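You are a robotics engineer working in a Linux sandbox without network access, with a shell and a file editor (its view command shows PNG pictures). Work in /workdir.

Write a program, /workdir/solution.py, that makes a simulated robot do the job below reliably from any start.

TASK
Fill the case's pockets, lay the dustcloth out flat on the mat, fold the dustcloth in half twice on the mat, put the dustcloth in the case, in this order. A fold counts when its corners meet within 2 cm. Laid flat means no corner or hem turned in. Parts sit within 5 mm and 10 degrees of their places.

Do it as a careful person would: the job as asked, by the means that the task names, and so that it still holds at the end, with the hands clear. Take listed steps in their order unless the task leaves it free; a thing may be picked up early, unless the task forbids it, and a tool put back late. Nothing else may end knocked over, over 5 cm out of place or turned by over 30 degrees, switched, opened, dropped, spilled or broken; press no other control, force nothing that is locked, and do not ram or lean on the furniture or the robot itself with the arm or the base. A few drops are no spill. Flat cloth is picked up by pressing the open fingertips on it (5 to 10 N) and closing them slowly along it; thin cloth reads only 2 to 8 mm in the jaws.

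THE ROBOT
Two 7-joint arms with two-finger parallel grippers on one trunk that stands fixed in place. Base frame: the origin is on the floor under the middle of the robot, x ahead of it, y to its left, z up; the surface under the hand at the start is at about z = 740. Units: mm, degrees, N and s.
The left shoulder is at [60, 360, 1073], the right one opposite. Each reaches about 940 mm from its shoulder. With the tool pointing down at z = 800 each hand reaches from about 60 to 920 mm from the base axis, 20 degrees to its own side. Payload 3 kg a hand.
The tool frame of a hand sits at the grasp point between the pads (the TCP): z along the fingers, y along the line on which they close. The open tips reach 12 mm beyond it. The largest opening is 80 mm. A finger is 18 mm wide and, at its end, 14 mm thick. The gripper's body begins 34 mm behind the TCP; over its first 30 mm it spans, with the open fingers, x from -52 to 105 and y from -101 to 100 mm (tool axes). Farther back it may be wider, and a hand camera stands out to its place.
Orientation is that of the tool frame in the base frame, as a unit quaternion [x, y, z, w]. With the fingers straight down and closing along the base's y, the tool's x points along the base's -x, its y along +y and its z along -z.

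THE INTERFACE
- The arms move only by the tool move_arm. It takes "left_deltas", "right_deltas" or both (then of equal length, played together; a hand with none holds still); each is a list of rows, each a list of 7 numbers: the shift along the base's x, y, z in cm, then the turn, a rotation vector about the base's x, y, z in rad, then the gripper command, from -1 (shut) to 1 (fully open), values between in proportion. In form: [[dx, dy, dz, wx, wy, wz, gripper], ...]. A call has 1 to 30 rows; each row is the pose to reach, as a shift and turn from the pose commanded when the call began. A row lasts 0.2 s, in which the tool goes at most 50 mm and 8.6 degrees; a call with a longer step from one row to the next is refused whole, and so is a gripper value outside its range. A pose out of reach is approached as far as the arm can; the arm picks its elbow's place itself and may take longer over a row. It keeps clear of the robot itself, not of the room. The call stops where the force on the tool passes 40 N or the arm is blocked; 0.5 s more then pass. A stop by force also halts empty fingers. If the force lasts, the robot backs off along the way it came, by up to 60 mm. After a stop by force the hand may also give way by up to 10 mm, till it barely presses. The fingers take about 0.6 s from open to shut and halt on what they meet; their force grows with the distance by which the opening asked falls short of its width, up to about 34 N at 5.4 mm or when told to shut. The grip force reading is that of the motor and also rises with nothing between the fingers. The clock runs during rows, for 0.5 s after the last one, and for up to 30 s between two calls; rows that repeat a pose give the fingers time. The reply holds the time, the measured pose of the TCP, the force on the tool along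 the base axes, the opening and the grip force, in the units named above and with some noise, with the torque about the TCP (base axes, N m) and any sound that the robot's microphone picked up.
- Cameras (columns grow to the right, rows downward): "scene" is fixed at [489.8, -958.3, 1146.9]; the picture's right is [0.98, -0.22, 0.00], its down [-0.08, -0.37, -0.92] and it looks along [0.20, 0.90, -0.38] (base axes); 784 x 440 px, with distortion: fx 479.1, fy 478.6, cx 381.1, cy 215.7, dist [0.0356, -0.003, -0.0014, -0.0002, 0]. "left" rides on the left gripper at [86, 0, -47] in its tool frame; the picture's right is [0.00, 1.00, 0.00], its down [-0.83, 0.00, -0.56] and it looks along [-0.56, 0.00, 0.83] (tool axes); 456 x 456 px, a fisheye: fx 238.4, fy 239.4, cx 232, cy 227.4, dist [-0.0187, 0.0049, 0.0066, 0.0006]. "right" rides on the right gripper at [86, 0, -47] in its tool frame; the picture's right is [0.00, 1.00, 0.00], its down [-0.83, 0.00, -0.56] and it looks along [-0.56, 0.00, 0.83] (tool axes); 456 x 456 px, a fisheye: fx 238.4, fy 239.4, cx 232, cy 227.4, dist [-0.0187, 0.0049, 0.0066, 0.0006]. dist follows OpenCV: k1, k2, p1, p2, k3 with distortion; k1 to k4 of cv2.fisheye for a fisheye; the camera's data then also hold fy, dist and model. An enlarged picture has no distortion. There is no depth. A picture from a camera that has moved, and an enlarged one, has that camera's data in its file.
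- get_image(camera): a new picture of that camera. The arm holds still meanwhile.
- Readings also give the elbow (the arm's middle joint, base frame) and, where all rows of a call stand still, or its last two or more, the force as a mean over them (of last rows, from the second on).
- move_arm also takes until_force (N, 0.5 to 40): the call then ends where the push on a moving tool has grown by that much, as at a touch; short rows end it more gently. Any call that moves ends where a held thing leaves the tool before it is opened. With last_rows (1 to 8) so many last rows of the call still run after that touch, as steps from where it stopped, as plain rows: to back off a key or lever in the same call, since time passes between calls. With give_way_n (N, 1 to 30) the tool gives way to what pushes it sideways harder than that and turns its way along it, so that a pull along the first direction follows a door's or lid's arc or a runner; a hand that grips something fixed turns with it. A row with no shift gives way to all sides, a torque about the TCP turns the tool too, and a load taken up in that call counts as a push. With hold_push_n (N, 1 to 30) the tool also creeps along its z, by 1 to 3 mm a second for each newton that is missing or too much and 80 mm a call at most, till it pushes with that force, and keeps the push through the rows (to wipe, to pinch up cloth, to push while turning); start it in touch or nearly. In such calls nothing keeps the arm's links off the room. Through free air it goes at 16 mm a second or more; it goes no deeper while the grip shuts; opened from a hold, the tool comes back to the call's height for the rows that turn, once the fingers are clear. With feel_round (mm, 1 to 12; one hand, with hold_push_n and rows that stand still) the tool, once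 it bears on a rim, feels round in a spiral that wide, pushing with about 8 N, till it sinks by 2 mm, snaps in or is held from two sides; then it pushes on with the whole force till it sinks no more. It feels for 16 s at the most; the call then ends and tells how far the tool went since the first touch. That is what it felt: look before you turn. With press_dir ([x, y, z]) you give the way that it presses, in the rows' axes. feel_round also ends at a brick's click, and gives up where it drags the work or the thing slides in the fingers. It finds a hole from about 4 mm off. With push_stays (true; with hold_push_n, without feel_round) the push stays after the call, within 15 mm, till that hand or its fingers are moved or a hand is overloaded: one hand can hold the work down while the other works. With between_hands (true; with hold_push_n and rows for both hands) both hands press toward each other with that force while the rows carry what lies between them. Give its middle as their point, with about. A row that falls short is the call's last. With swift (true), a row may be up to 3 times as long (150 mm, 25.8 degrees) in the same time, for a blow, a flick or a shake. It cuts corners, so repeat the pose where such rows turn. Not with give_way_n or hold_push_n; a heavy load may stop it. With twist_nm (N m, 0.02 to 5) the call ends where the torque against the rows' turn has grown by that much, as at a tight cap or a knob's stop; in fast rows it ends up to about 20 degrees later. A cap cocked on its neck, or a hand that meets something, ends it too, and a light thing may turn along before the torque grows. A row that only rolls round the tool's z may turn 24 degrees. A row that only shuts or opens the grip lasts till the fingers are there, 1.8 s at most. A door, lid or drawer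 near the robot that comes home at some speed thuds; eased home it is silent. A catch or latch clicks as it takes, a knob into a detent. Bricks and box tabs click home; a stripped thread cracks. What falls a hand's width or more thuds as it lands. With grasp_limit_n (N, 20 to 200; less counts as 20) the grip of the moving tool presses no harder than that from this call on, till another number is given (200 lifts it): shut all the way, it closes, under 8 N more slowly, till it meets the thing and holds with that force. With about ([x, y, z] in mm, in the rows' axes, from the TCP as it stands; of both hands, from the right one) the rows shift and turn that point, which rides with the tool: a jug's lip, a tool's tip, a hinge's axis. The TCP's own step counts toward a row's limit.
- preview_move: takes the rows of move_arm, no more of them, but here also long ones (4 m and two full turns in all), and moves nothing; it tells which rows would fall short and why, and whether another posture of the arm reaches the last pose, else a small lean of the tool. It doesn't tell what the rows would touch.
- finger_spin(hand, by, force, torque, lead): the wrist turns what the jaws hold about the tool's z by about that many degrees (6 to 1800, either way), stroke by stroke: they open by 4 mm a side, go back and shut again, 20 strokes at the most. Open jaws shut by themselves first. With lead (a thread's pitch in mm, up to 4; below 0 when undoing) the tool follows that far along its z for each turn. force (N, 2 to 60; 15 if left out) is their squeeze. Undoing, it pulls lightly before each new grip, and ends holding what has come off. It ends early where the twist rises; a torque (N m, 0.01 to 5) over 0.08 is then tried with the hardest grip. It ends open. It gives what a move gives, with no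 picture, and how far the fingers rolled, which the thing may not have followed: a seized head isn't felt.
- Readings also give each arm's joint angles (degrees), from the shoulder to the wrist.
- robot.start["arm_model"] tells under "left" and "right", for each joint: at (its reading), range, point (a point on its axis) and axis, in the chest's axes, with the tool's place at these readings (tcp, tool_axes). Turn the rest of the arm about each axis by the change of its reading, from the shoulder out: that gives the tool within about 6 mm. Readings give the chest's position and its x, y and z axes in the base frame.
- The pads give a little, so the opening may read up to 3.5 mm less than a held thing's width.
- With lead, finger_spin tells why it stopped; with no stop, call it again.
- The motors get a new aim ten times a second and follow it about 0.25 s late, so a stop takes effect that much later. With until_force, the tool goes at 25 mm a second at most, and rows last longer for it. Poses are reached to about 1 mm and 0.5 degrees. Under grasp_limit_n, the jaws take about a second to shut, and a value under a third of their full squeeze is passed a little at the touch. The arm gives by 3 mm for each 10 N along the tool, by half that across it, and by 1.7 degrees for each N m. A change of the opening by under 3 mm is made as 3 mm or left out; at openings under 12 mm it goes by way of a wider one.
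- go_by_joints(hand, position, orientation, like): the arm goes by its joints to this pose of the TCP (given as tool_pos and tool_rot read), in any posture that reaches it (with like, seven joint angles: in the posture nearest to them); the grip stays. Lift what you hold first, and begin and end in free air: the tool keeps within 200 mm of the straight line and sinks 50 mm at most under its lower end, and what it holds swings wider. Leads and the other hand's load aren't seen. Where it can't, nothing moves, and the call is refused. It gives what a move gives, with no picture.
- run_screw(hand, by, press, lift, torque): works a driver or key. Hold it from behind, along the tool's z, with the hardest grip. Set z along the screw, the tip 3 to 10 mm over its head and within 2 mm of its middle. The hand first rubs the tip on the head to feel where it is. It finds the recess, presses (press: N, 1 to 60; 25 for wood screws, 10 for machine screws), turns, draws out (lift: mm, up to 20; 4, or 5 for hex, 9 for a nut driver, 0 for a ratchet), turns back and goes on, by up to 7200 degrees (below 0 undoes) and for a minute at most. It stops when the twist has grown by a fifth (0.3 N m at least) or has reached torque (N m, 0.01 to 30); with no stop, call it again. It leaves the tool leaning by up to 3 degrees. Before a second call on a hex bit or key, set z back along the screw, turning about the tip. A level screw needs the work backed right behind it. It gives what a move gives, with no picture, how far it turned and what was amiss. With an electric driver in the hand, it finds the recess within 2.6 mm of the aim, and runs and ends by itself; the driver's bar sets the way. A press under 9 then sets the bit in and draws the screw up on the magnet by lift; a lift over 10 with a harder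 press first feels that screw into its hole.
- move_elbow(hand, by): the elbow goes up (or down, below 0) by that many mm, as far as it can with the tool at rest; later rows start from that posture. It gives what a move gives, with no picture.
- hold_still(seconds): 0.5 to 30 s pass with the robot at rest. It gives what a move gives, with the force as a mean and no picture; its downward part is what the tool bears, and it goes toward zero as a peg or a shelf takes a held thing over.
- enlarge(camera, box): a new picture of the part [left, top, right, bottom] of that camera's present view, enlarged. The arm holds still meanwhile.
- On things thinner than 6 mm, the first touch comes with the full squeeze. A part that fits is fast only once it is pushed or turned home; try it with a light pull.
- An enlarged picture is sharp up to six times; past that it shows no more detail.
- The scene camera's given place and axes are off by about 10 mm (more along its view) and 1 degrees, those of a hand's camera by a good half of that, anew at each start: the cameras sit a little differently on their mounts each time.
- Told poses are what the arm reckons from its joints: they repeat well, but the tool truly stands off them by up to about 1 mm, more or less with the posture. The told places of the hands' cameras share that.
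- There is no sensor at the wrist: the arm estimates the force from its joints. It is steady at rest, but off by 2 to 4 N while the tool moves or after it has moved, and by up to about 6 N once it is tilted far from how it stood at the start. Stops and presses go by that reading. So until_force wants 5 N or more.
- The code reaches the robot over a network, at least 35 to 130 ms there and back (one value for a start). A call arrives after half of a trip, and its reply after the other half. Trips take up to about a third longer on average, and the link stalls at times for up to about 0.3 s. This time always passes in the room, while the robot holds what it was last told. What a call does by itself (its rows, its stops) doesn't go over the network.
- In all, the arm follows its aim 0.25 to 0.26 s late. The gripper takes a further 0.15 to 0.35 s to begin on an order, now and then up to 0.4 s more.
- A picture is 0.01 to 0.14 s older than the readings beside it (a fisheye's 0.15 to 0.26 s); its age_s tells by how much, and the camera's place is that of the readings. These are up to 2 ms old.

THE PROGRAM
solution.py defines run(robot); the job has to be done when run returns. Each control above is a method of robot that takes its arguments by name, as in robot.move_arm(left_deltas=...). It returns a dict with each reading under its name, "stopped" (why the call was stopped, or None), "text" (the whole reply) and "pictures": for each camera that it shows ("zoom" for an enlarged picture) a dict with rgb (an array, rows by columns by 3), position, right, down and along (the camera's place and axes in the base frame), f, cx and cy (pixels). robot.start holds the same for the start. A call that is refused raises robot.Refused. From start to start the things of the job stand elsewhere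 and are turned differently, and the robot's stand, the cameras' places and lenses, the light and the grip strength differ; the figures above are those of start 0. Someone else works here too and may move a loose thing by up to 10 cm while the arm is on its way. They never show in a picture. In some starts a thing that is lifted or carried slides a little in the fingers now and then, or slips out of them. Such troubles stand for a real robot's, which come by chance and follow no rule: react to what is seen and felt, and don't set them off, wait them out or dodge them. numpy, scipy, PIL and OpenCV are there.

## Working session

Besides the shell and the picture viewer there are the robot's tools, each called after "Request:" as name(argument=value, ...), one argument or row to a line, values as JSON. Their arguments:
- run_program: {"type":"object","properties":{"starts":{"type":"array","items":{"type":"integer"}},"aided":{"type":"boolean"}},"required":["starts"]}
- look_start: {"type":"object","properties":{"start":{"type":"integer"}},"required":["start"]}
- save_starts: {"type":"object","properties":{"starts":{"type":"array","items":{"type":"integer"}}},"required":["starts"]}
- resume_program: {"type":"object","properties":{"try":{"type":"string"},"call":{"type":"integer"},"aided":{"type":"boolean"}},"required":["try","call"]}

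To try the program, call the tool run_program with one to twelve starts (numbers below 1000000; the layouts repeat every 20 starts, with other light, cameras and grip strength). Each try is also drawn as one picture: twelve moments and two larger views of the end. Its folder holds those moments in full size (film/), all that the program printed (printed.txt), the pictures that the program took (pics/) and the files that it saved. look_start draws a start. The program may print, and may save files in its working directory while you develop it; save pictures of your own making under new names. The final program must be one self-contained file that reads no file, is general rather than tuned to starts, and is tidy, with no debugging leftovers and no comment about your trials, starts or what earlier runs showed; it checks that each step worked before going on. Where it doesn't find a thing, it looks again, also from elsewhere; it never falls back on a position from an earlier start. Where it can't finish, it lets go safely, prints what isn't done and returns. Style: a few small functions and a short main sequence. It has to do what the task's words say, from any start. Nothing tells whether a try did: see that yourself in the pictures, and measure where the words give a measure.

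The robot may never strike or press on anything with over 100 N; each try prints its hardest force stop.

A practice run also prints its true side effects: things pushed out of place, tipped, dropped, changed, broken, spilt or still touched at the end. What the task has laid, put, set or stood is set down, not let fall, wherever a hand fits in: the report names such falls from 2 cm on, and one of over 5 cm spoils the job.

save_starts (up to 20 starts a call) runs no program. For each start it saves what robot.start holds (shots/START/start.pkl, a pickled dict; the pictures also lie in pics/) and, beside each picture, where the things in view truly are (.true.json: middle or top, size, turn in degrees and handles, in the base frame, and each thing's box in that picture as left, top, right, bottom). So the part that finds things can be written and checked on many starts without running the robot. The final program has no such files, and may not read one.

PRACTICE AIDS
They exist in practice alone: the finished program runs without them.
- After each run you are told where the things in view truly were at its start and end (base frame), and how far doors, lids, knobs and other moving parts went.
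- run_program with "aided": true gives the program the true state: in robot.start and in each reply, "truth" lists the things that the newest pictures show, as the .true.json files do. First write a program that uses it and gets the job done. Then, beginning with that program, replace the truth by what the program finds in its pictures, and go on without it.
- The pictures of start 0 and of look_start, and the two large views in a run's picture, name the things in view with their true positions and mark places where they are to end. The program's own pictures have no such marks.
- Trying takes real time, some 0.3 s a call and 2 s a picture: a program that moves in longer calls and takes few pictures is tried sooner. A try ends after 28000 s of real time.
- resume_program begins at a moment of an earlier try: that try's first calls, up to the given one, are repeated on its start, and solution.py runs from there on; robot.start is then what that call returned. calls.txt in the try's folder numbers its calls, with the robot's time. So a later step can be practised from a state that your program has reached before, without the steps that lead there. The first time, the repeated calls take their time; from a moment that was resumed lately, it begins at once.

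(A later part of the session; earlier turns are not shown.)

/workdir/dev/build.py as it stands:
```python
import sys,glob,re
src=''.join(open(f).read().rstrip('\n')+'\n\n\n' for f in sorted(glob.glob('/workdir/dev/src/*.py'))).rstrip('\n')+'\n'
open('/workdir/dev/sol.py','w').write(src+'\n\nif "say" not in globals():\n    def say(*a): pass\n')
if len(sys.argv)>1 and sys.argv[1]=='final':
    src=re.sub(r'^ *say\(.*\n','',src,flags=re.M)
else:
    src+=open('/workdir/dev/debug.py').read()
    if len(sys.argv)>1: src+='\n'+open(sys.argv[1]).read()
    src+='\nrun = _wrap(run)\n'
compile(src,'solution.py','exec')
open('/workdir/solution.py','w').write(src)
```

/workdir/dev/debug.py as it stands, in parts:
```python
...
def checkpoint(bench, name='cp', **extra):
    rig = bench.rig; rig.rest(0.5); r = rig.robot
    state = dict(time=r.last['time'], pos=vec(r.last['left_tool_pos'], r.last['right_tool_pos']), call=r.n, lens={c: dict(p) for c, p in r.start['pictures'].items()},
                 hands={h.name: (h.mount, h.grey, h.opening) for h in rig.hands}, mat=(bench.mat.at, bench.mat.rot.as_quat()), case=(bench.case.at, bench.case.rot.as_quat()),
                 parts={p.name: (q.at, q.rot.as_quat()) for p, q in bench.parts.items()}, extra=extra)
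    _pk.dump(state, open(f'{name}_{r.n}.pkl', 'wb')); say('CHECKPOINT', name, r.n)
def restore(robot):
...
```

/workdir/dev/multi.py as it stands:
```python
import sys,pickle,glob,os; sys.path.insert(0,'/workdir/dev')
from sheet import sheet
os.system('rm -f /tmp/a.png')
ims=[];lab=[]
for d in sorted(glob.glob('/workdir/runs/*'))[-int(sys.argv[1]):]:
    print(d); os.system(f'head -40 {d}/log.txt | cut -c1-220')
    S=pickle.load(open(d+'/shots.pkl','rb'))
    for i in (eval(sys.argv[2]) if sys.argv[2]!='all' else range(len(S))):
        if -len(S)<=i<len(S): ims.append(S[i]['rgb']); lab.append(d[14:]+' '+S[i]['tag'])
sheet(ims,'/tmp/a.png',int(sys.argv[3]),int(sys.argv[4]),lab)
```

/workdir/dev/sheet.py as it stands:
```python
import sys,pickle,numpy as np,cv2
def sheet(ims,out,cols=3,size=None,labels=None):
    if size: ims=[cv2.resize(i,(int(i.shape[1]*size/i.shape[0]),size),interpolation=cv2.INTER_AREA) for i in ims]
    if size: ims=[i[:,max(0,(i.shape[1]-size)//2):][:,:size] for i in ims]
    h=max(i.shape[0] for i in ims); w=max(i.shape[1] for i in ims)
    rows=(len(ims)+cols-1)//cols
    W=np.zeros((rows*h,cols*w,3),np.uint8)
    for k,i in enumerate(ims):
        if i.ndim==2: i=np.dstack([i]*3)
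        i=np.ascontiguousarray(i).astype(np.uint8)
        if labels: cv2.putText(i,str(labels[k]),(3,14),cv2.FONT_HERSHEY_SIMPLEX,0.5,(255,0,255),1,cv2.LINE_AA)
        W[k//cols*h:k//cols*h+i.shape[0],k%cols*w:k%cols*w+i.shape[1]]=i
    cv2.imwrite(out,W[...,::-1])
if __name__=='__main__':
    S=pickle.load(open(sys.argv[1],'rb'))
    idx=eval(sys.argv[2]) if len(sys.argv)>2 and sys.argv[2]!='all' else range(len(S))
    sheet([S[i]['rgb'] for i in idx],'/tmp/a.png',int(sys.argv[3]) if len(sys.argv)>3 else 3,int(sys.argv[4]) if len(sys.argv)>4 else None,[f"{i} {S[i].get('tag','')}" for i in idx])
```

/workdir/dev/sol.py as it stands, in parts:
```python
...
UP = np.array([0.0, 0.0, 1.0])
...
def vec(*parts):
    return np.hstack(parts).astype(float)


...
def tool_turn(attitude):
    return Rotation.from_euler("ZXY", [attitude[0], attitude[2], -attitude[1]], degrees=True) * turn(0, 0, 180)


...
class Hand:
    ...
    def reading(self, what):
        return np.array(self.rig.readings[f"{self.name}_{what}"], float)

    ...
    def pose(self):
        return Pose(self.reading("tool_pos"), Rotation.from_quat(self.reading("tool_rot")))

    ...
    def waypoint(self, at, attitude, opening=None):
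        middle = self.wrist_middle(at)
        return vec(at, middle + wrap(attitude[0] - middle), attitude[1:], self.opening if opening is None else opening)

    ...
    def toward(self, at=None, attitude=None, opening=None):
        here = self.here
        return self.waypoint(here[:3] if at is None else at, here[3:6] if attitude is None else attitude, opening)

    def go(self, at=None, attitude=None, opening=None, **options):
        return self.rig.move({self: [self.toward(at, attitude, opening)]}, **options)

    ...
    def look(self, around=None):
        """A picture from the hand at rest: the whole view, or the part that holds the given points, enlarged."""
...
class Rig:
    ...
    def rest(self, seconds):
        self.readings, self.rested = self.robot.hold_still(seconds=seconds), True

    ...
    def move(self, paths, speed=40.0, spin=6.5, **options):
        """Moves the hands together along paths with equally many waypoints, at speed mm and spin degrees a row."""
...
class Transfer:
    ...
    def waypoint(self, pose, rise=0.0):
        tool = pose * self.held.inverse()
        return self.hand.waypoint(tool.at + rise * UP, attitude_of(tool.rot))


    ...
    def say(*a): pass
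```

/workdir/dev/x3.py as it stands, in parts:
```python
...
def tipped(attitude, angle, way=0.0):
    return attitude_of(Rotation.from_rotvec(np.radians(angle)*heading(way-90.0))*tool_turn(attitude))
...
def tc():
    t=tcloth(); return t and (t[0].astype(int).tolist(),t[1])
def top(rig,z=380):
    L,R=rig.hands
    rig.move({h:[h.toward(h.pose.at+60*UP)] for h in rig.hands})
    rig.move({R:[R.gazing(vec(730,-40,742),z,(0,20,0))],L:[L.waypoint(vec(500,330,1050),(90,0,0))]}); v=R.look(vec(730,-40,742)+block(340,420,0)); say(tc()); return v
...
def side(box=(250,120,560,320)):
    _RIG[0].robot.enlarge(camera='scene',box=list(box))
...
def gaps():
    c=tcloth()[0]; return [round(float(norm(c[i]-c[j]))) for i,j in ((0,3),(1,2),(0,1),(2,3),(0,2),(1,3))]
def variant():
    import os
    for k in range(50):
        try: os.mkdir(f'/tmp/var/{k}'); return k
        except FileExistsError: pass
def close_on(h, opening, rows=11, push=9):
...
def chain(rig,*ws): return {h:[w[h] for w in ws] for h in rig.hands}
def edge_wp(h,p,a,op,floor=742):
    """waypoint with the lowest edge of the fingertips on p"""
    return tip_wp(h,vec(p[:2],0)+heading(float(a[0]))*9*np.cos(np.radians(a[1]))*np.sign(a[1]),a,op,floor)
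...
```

View /tmp/a.png

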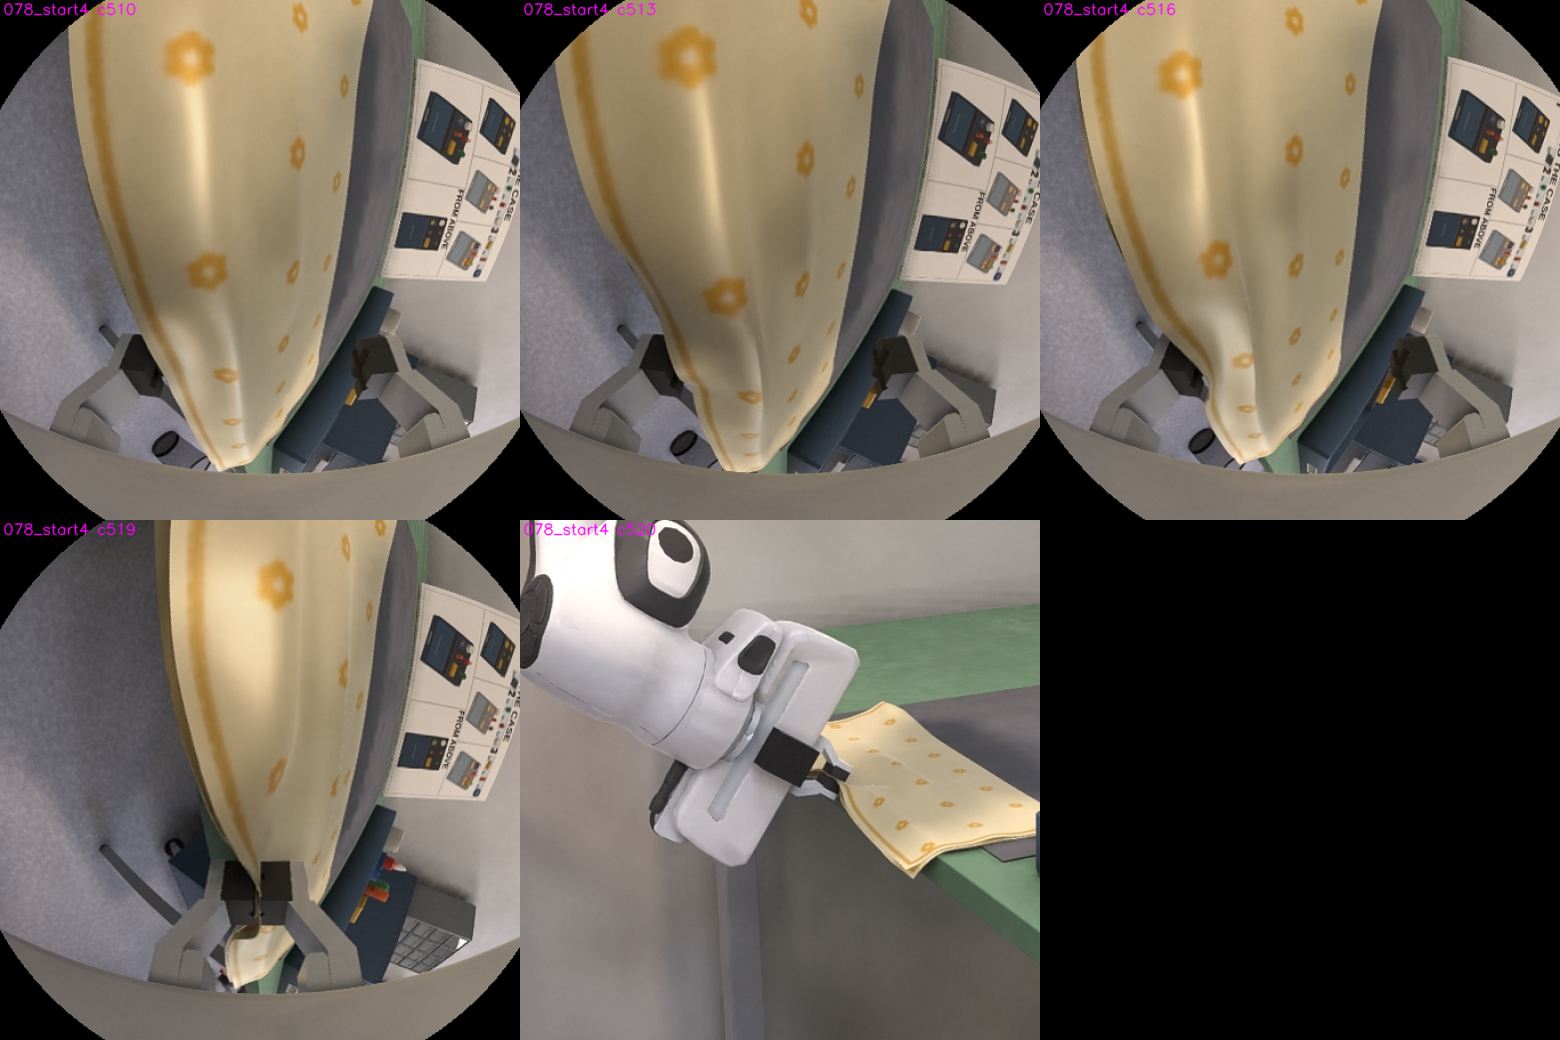

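```bash
cd /workdir
cat dev/xp.py > dev/x3.py; cat >> dev/x3.py <<'EOF'
def run(robot):
    bench=restore(robot); rig=bench.rig; L,R=rig.hands; v=variant(); say('variant',v)
    y=bench.extra['y']; lean=-9
    w=edge_wp(R,vec(636,y,0),(0,lean,0),44)
    rig.move({R:[w+vec(20,0,80,0,0,0,0),w+vec(0,0,7,0,0,0,0)]}); R.go(w[:3]-0.5*UP,speed=1.5); R.look()
    close_on(R,44); R.look(); say(tc(),gaps())
    q=L.pose([0,0,12]); r=R.pose([0,0,12]); span=r[0]-q[0]; say(q,r,span)
    def at(h,p,a): return h.waypoint(p-tool_turn(a).apply([0,0,12]),a,0)
    def P(x,y,z,tilt,tip,tipL=None,more=2,up=13):
        d=vec(0,-np.sin(np.radians(tip)),np.cos(np.radians(tip)))
        return {L:at(L,vec(x,y,z)+up*d,tipped(tipped((90,0,0),tilt,0),tip if tipL is None else tipL,90)),R:at(R,vec(x+span+more,y,z),tipped((0,lean,0),tip,90))}
    rig.move(chain(rig,P(q[0]+10,y,800,55,0),P(q[0]+50,y,940,45,0)),speed=12); rig.rest(0.5); side((200,100,450,350)); say(tc(),gaps(),L.reading('contact_force'),R.reading('contact_force'))
    checkpoint(bench,'cpx',span=span)
    rig.move(chain(rig,P(595,130,930,40,25)),speed=12,spin=3); rig.rest(1); say(tc(),gaps())
    rig.move(chain(rig,P(595,110,905,40,26),P(595,-50,785,40,20),P(595,-100,765,40,20)),speed=10,spin=3); say(tc(),gaps()); side((200,100,450,350))
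    rig.move({h:[h.toward(opening=20)]*2+[h.toward(h.pose.at+d,opening=20) for d in ds] for h,ds in ((L,([-28,0,12],[-60,0,60])),(R,([0,-25,15],[20,-25,80])))},speed=10)
    top(rig); say(gaps()); checkpoint(bench,'cpx')
EOF
python3 dev/build.py dev/x3.py; rm -rf /tmp/var; mkdir /tmp/var
```

```text
(no output)
```

Request:
resume_program(
  try="078_start4",
  call=521,
  aided=true,
)

```text
start 4: the program crashed; ended at 946 s after 19 calls; force stops 0; side effects: none; picture: runs/079_start4/film.png
truly, at the start (base frame, mm): grease pot middle [625.0, 47.0, 763.0], turned 94.0 degrees; thread lock bottle middle [718.0, 119.0, 782.0], turned 86.0 degrees; tape roll middle [808.0, -160.0, 754.0], turned -58.0 degrees; wax stick middle [802.0, 55.0, 773.0], turned -166.0 degrees; bit box middle [664.0, -173.0, 756.0], turned 96.0 degrees; short screwdriver middle [761.0, -34.0, 756.0], turned -142.0 degrees; dustcloth middle [804.0, 258.0, 764.0], its own corners [[733.0, 298.0, 741.0], [778.0, 188.0, 740.0], [819.0, 167.0, 741.0], [877.0, 369.0, 743.0]], 24% lying open; mat top [745.0, -50.0, 742.0], turned -90.0 degrees; case top [676.0, -410.0, 744.0], turned -90.0 degrees
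truly, at the end (base frame, mm): grease pot middle [888.0, -325.0, 793.0], turned 45.0 degrees; thread lock bottle middle [894.0, -399.0, 812.0], turned 52.0 degrees; tape roll middle [814.0, -332.0, 784.0], turned -87.0 degrees; wax stick middle [814.0, -404.0, 803.0], turned 169.0 degrees; bit box middle [812.0, -482.0, 786.0], turned 90.0 degrees; short screwdriver middle [891.0, -480.0, 794.0], turned 135.0 degrees; dustcloth middle [633.0, -39.0, 746.0], its own corners [[554.0, 40.0, 744.0], [557.0, 11.0, 742.0], [551.0, 22.0, 747.0], [559.0, 28.0, 748.0]], 27% lying open; mat top [745.0, -50.0, 742.0], turned -90.0 degrees; case top [676.0, -410.0, 744.0], turned -90.0 degrees; leaflet middle [1067.0, -87.0, 873.0], turned -91.0 degrees; blue kit case middle [750.0, -410.0, 763.0], turned -90.0 degrees
Traceback (most recent call last):
  File "solution.py", line 925, in run
    try: fn(rec)
         ~~^^^^^
  File "solution.py", line 1150, in run
    top(rig); say(gaps()); checkpoint(bench,'cpx')
    ~~~^^^^^
  File "solution.py", line 979, in top
    rig.move({R:[R.gazing(vec(730,-40,742),z,(0,20,0))],L:[L.waypoint(vec(500,330,1050),(90,0,0))]}); v=R.look(vec(730,-40,742)+block(340,420,0)); say(tc()); return v
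    ~~~~~~~~^^^^^^^^^^^^^^^^^^^^^^^^^^^^^^^^^^^^^^^^^^^^^^^^^^^^^^^^^^^^^^^^^^^^^^^^^^^^^^^^^^^^^^^^
  File "solution.py", line 344, in move
    if not self.play(dict(zip(paths, chunk.swapaxes(0, 1))), **options):
           ~~~~~~~~~^^^^^^^^^^^^^^^^^^^^^^^^^^^^^^^^^^^^^^^^^^^^^^^^^^^
  File "solution.py", line 331, in play
    raise Mishap(stop)
<run_path>.Mishap: stopped in row 8 (left hand): the arm was blocked (forearm on something outside); the commanded pose is now the measured one
```

```bash
cd /workdir; python3 dev/multi.py 1 all 3 520 2>&1 | tail -40
```

```text
restored /workdir/runs/078_start4/cpx_521.pkl 0.3316624790355061
[521 t903.3] variant 0
[527 t918.6] closed right z 757.0 dt 10.4 WIDTH 2.0 2.0
[529 t919.7] ([[525, 123, 742], [521, -214, 743], [519, -219, 736], [520, 124, 731]], 0.46) [12, 9, 337, 343, 342, 338]
[529 t919.7] [526.8 -46.5 745.4] [626.7 -47.  754.5] 99.9
[532 t925.2] ([[532, -27, 807], [537, -71, 811], [532, -63, 804], [539, -34, 801]], 0.1) [12, 12, 44, 30, 36, 38] [ 2.4 -1.1 -0.1] [-2.4 -2.2 -0.6]
[533 t926.4] CHECKPOINT cpx 533
[535 t931.5] ([[550, 128, 809], [566, 97, 787], [558, 103, 786], [556, 123, 799]], 0.1) [13, 10, 41, 24, 35, 30]
[536 t938.1] ([[554, 40, 747], [557, 11, 742], [551, 22, 747], [560, 28, 749]], 0.24) [14, 13, 30, 11, 18, 19]
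   [stop] 540 stopped in row 8 (left hand): the arm was blocked (forearm on somethin [-0.1, -1.5, 0.9] [1.5, -2.9, -0.3]
real 83 cpu 1
/workdir/runs/079_start4
```

View /tmp/a.png

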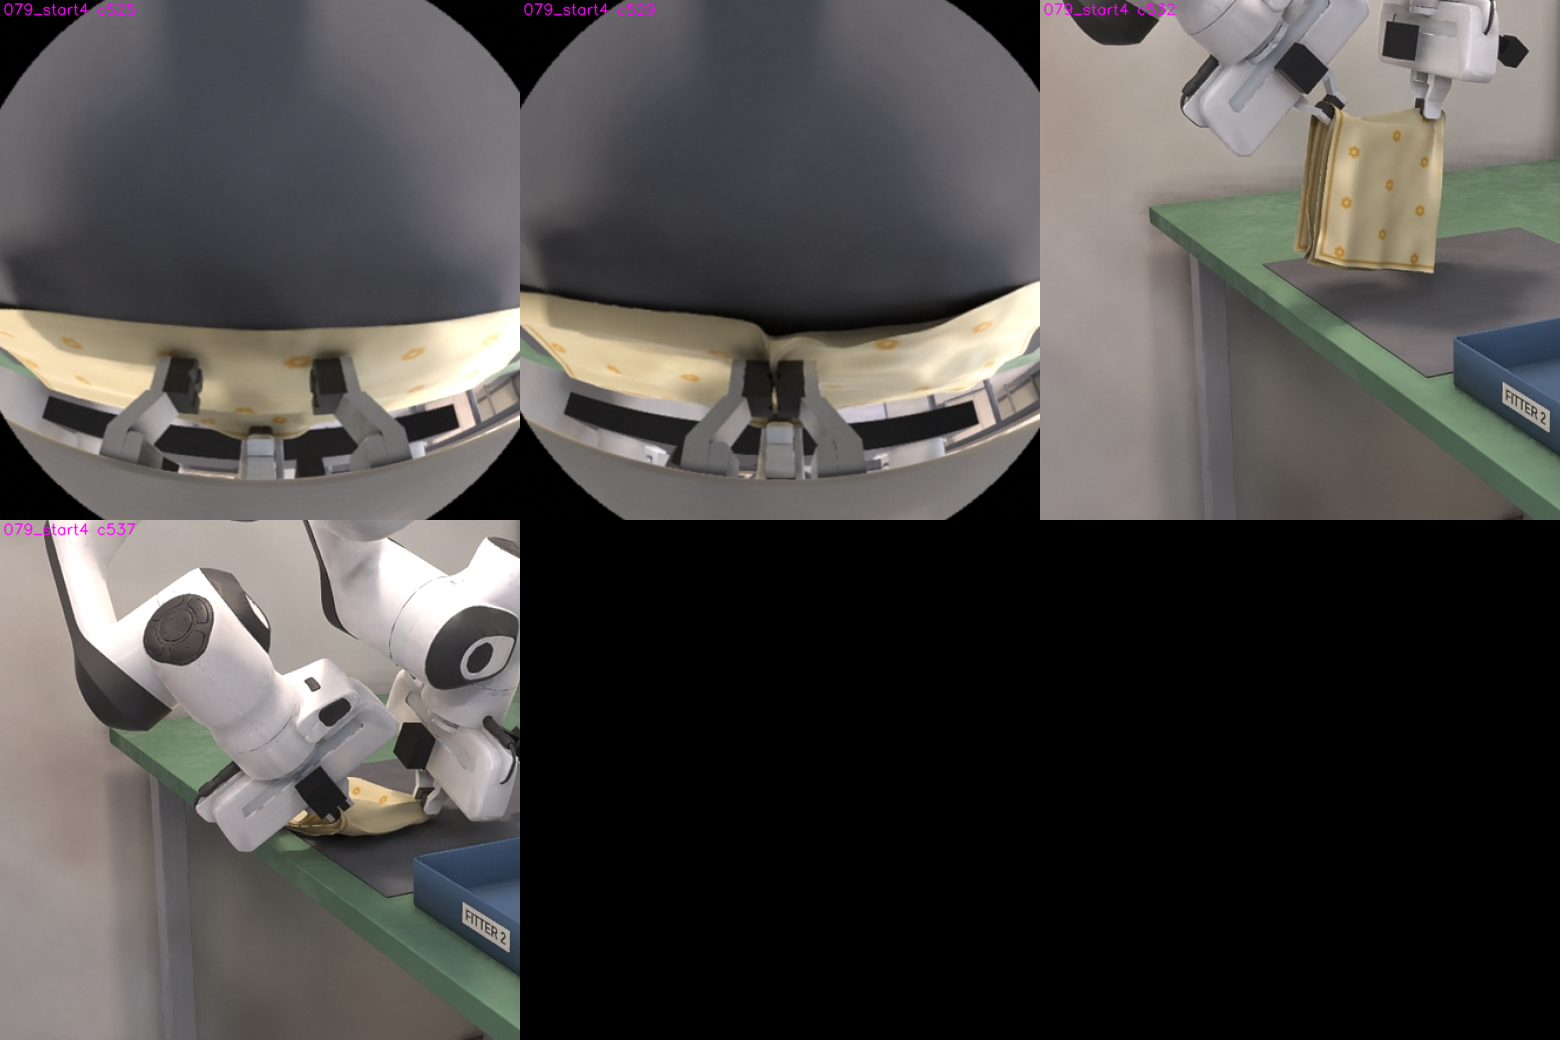

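```bash
cd /workdir; cat dev/xp.py > dev/x3.py; cat >> dev/x3.py <<'EOF'
def run(robot):
    bench=restore(robot); rig=bench.rig; L,R=rig.hands; v=variant(); say('variant',v,L.reading('joint angles'),L.reading('elbow'))
    span=bench.extra['span']; lean=-5; tl=[45,62][v]
    def at(h,p,a): return h.waypoint(p-tool_turn(a).apply([0,0,12]),a,0)
    def P(x,y,z,tilt,tip,tipL,slope,more=2,up=13):
        d=vec(0,np.sin(np.radians(slope)),np.cos(np.radians(slope)))
        return {L:at(L,vec(x,y,z)+up*d,tipped(tipped((90,0,0),tilt,0),tipL,-90)),R:at(R,vec(x+span+more,y,z),tipped((0,lean,0),tip,-90))}
    rig.move(chain(rig,P(610,-225,930,40,10,10,0)),speed=14,spin=3); rig.rest(1); say(tc(),gaps())
    rig.move(chain(rig,P(610,-205,905,40,15,20,10),P(610,-50,790,40,15,tl,60),P(610,0,772,40,12,tl,70)),speed=10,spin=3); say(tc(),gaps(),L.reading('joint angles'),L.reading('elbow')); side((200,100,450,350))
    back=-L.pose.rot.apply(UP)
    rig.move({h:[h.toward(opening=20)]*2+[h.toward(h.pose.at+d,opening=20) for d in ds] for h,ds in ((L,([-28,8,6],[-60,30,60])),(R,([0,25,15],[10,25,80])))},speed=10)
    say(tc(),gaps())
    rig.move({L:[L.waypoint(vec(520,200,900),(90,0,0)),L.waypoint(vec(520,300,1000),(90,0,0))]}); say(L.reading('joint angles'),L.reading('elbow'))
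    top(rig); say(gaps()); checkpoint(bench,'cpx')
EOF
python3 dev/build.py dev/x3.py; rm -rf /tmp/var; mkdir /tmp/var
```

```text
(no output)
```

Request:
resume_program(
  try="079_start4",
  call=533,
  aided=true,
)

```text
start 4: the program crashed; ended at 939 s after 4 calls; force stops 0; side effects: dust cloth is still touched; picture: runs/080_start4/film.png
truly, at the start (base frame, mm): grease pot middle [625.0, 47.0, 763.0], turned 94.0 degrees; thread lock bottle middle [718.0, 119.0, 782.0], turned 86.0 degrees; tape roll middle [808.0, -160.0, 754.0], turned -58.0 degrees; wax stick middle [802.0, 55.0, 773.0], turned -166.0 degrees; bit box middle [664.0, -173.0, 756.0], turned 96.0 degrees; short screwdriver middle [761.0, -34.0, 756.0], turned -142.0 degrees; dustcloth middle [804.0, 258.0, 764.0], its own corners [[733.0, 298.0, 741.0], [778.0, 188.0, 740.0], [819.0, 167.0, 741.0], [877.0, 369.0, 743.0]], 24% lying open; mat top [745.0, -50.0, 742.0], turned -90.0 degrees; case top [676.0, -410.0, 744.0], turned -90.0 degrees
truly, at the end (base frame, mm): grease pot middle [888.0, -325.0, 793.0], turned 45.0 degrees; thread lock bottle middle [894.0, -399.0, 812.0], turned 52.0 degrees; tape roll middle [814.0, -332.0, 784.0], turned -87.0 degrees; wax stick middle [814.0, -404.0, 803.0], turned 169.0 degrees; bit box middle [812.0, -482.0, 786.0], turned 90.0 degrees; short screwdriver middle [891.0, -480.0, 794.0], turned 135.0 degrees; dustcloth middle [649.0, -90.0, 757.0], its own corners [[566.0, -145.0, 743.0], [566.0, -155.0, 752.0], [564.0, -158.0, 742.0], [574.0, -149.0, 743.0]], 23% lying open; mat top [745.0, -50.0, 742.0], turned -90.0 degrees; case top [676.0, -410.0, 744.0], turned -90.0 degrees; leaflet middle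 [1067.0, -87.0, 873.0], turned -91.0 degrees; blue kit case middle [750.0, -410.0, 763.0], turned -90.0 degrees
Traceback (most recent call last):
  File "solution.py", line 925, in run
    try: fn(rec)
         ~~^^^^^
  File "solution.py", line 1142, in run
    rig.move(chain(rig,P(610,-205,905,40,15,20,10),P(610,-50,790,40,15,tl,60),P(610,0,772,40,12,tl,70)),speed=10,spin=3); say(tc(),gaps(),L.reading('joint angles'),L.reading('elbow')); side((200,100,450,350))
    ~~~~~~~~^^^^^^^^^^^^^^^^^^^^^^^^^^^^^^^^^^^^^^^^^^^^^^^^^^^^^^^^^^^^^^^^^^^^^^^^^^^^^^^^^^^^^^^^^^^^^^^^^^^^^^^^^^^^
  File "solution.py", line 344, in move
    if not self.play(dict(zip(paths, chunk.swapaxes(0, 1))), **options):
           ~~~~~~~~~^^^^^^^^^^^^^^^^^^^^^^^^^^^^^^^^^^^^^^^^^^^^^^^^^^^
  File "solution.py", line 331, in play
    raise Mishap(stop)
<run_path>.Mishap: stopped in row 14 (left hand): the arm was blocked (forearm on something outside); the commanded pose is now the measured one
```

Request:
resume_program(
  try="079_start4",
  call=533,
  aided=true,
)

```text
start 4: the program crashed; ended at 938 s after 4 calls; force stops 0; side effects: dust cloth is still touched; picture: runs/081_start4/film.png
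truly, at the start (base frame, mm): grease pot middle [625.0, 47.0, 763.0], turned 94.0 degrees; thread lock bottle middle [718.0, 119.0, 782.0], turned 86.0 degrees; tape roll middle [808.0, -160.0, 754.0], turned -58.0 degrees; wax stick middle [802.0, 55.0, 773.0], turned -166.0 degrees; bit box middle [664.0, -173.0, 756.0], turned 96.0 degrees; short screwdriver middle [761.0, -34.0, 756.0], turned -142.0 degrees; dustcloth middle [804.0, 258.0, 764.0], its own corners [[733.0, 298.0, 741.0], [778.0, 188.0, 740.0], [819.0, 167.0, 741.0], [877.0, 369.0, 743.0]], 24% lying open; mat top [745.0, -50.0, 742.0], turned -90.0 degrees; case top [676.0, -410.0, 744.0], turned -90.0 degrees
truly, at the end (base frame, mm): grease pot middle [888.0, -325.0, 793.0], turned 45.0 degrees; thread lock bottle middle [894.0, -399.0, 812.0], turned 52.0 degrees; tape roll middle [814.0, -332.0, 784.0], turned -87.0 degrees; wax stick middle [814.0, -404.0, 803.0], turned 169.0 degrees; bit box middle [812.0, -482.0, 786.0], turned 90.0 degrees; short screwdriver middle [891.0, -480.0, 794.0], turned 135.0 degrees; dustcloth middle [651.0, -120.0, 768.0], its own corners [[571.0, -158.0, 743.0], [577.0, -185.0, 750.0], [583.0, -172.0, 749.0], [580.0, -162.0, 750.0]], 21% lying open; mat top [745.0, -50.0, 742.0], turned -90.0 degrees; case top [676.0, -410.0, 744.0], turned -90.0 degrees; leaflet middle [1067.0, -87.0, 873.0], turned -91.0 degrees; blue kit case middle [750.0, -410.0, 763.0], turned -90.0 degrees
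Traceback (most recent call last):
  File "solution.py", line 925, in run
    try: fn(rec)
         ~~^^^^^
  File "solution.py", line 1142, in run
    rig.move(chain(rig,P(610,-205,905,40,15,20,10),P(610,-50,790,40,15,tl,60),P(610,0,772,40,12,tl,70)),speed=10,spin=3); say(tc(),gaps(),L.reading('joint angles'),L.reading('elbow')); side((200,100,450,350))
    ~~~~~~~~^^^^^^^^^^^^^^^^^^^^^^^^^^^^^^^^^^^^^^^^^^^^^^^^^^^^^^^^^^^^^^^^^^^^^^^^^^^^^^^^^^^^^^^^^^^^^^^^^^^^^^^^^^^^
  File "solution.py", line 344, in move
    if not self.play(dict(zip(paths, chunk.swapaxes(0, 1))), **options):
           ~~~~~~~~~^^^^^^^^^^^^^^^^^^^^^^^^^^^^^^^^^^^^^^^^^^^^^^^^^^^
  File "solution.py", line 331, in play
    raise Mishap(stop)
<run_path>.Mishap: stopped in row 9 (left hand): the arm was blocked; the commanded pose is now the measured one
```

```bash
cd /workdir; python3 dev/multi.py 2 all 4 480 2>&1 | tail -40
```

```text
restored /workdir/runs/079_start4/cpx_533.pkl 0.26457513110638226
[533 t926.4] variant 0 [-12.7  31.8  60.2 118.6 -96.6  49.4  19.3] [ 272.1  334.  1319.9]
[535 t931.2] ([[566, -200, 797], [571, -238, 808], [564, -228, 803], [571, -206, 792]], 0.1) [9, 13, 40, 26, 29, 36]
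   [stop] 537 stopped in row 14 (left hand): the arm was blocked (forearm on somethi [1.7, -1.0, 0.0] [0.4, 1.9, -2.1]
real 28 cpu 1
restored /workdir/runs/079_start4/cpx_533.pkl 0.26457513110638226
[533 t926.4] variant 1 [-12.7  31.8  60.2 118.6 -96.6  49.4  19.3] [ 272.1  334.  1319.9]
[535 t931.2] ([[567, -201, 796], [571, -241, 807], [564, -231, 802], [572, -207, 791]], 0.1) [9, 13, 42, 28, 31, 38]
   [stop] 537 stopped in row 9 (left hand): the arm was blocked; the commanded pose  [1.0, -0.5, 1.1] [0.3, 0.6, -0.3]
   [text] 537 ['left hand t 2, 5 at its end (1 is at the shoulder); short by 11.0 mm and 3.0 degrees)']
real 25 cpu 1
/workdir/runs/080_start4
/workdir/runs/081_start4
Traceback (most recent call last):
  File "/workdir/dev/multi.py", line 10, in <module>
    sheet(ims,'/tmp/a.png',int(sys.argv[3]),int(sys.argv[4]),lab)
    ~~~~~^^^^^^^^^^^^^^^^^^^^^^^^^^^^^^^^^^^^^^^^^^^^^^^^^^^^^^^^
  File "/workdir/dev/sheet.py", line 5, in sheet
    h=max(i.shape[0] for i in ims); w=max(i.shape[1] for i in ims)
ValueError: max() iterable argument is empty
```

View /tmp/a.png

```text
The path /tmp/a.png does not exist. Please provide a valid path.
```

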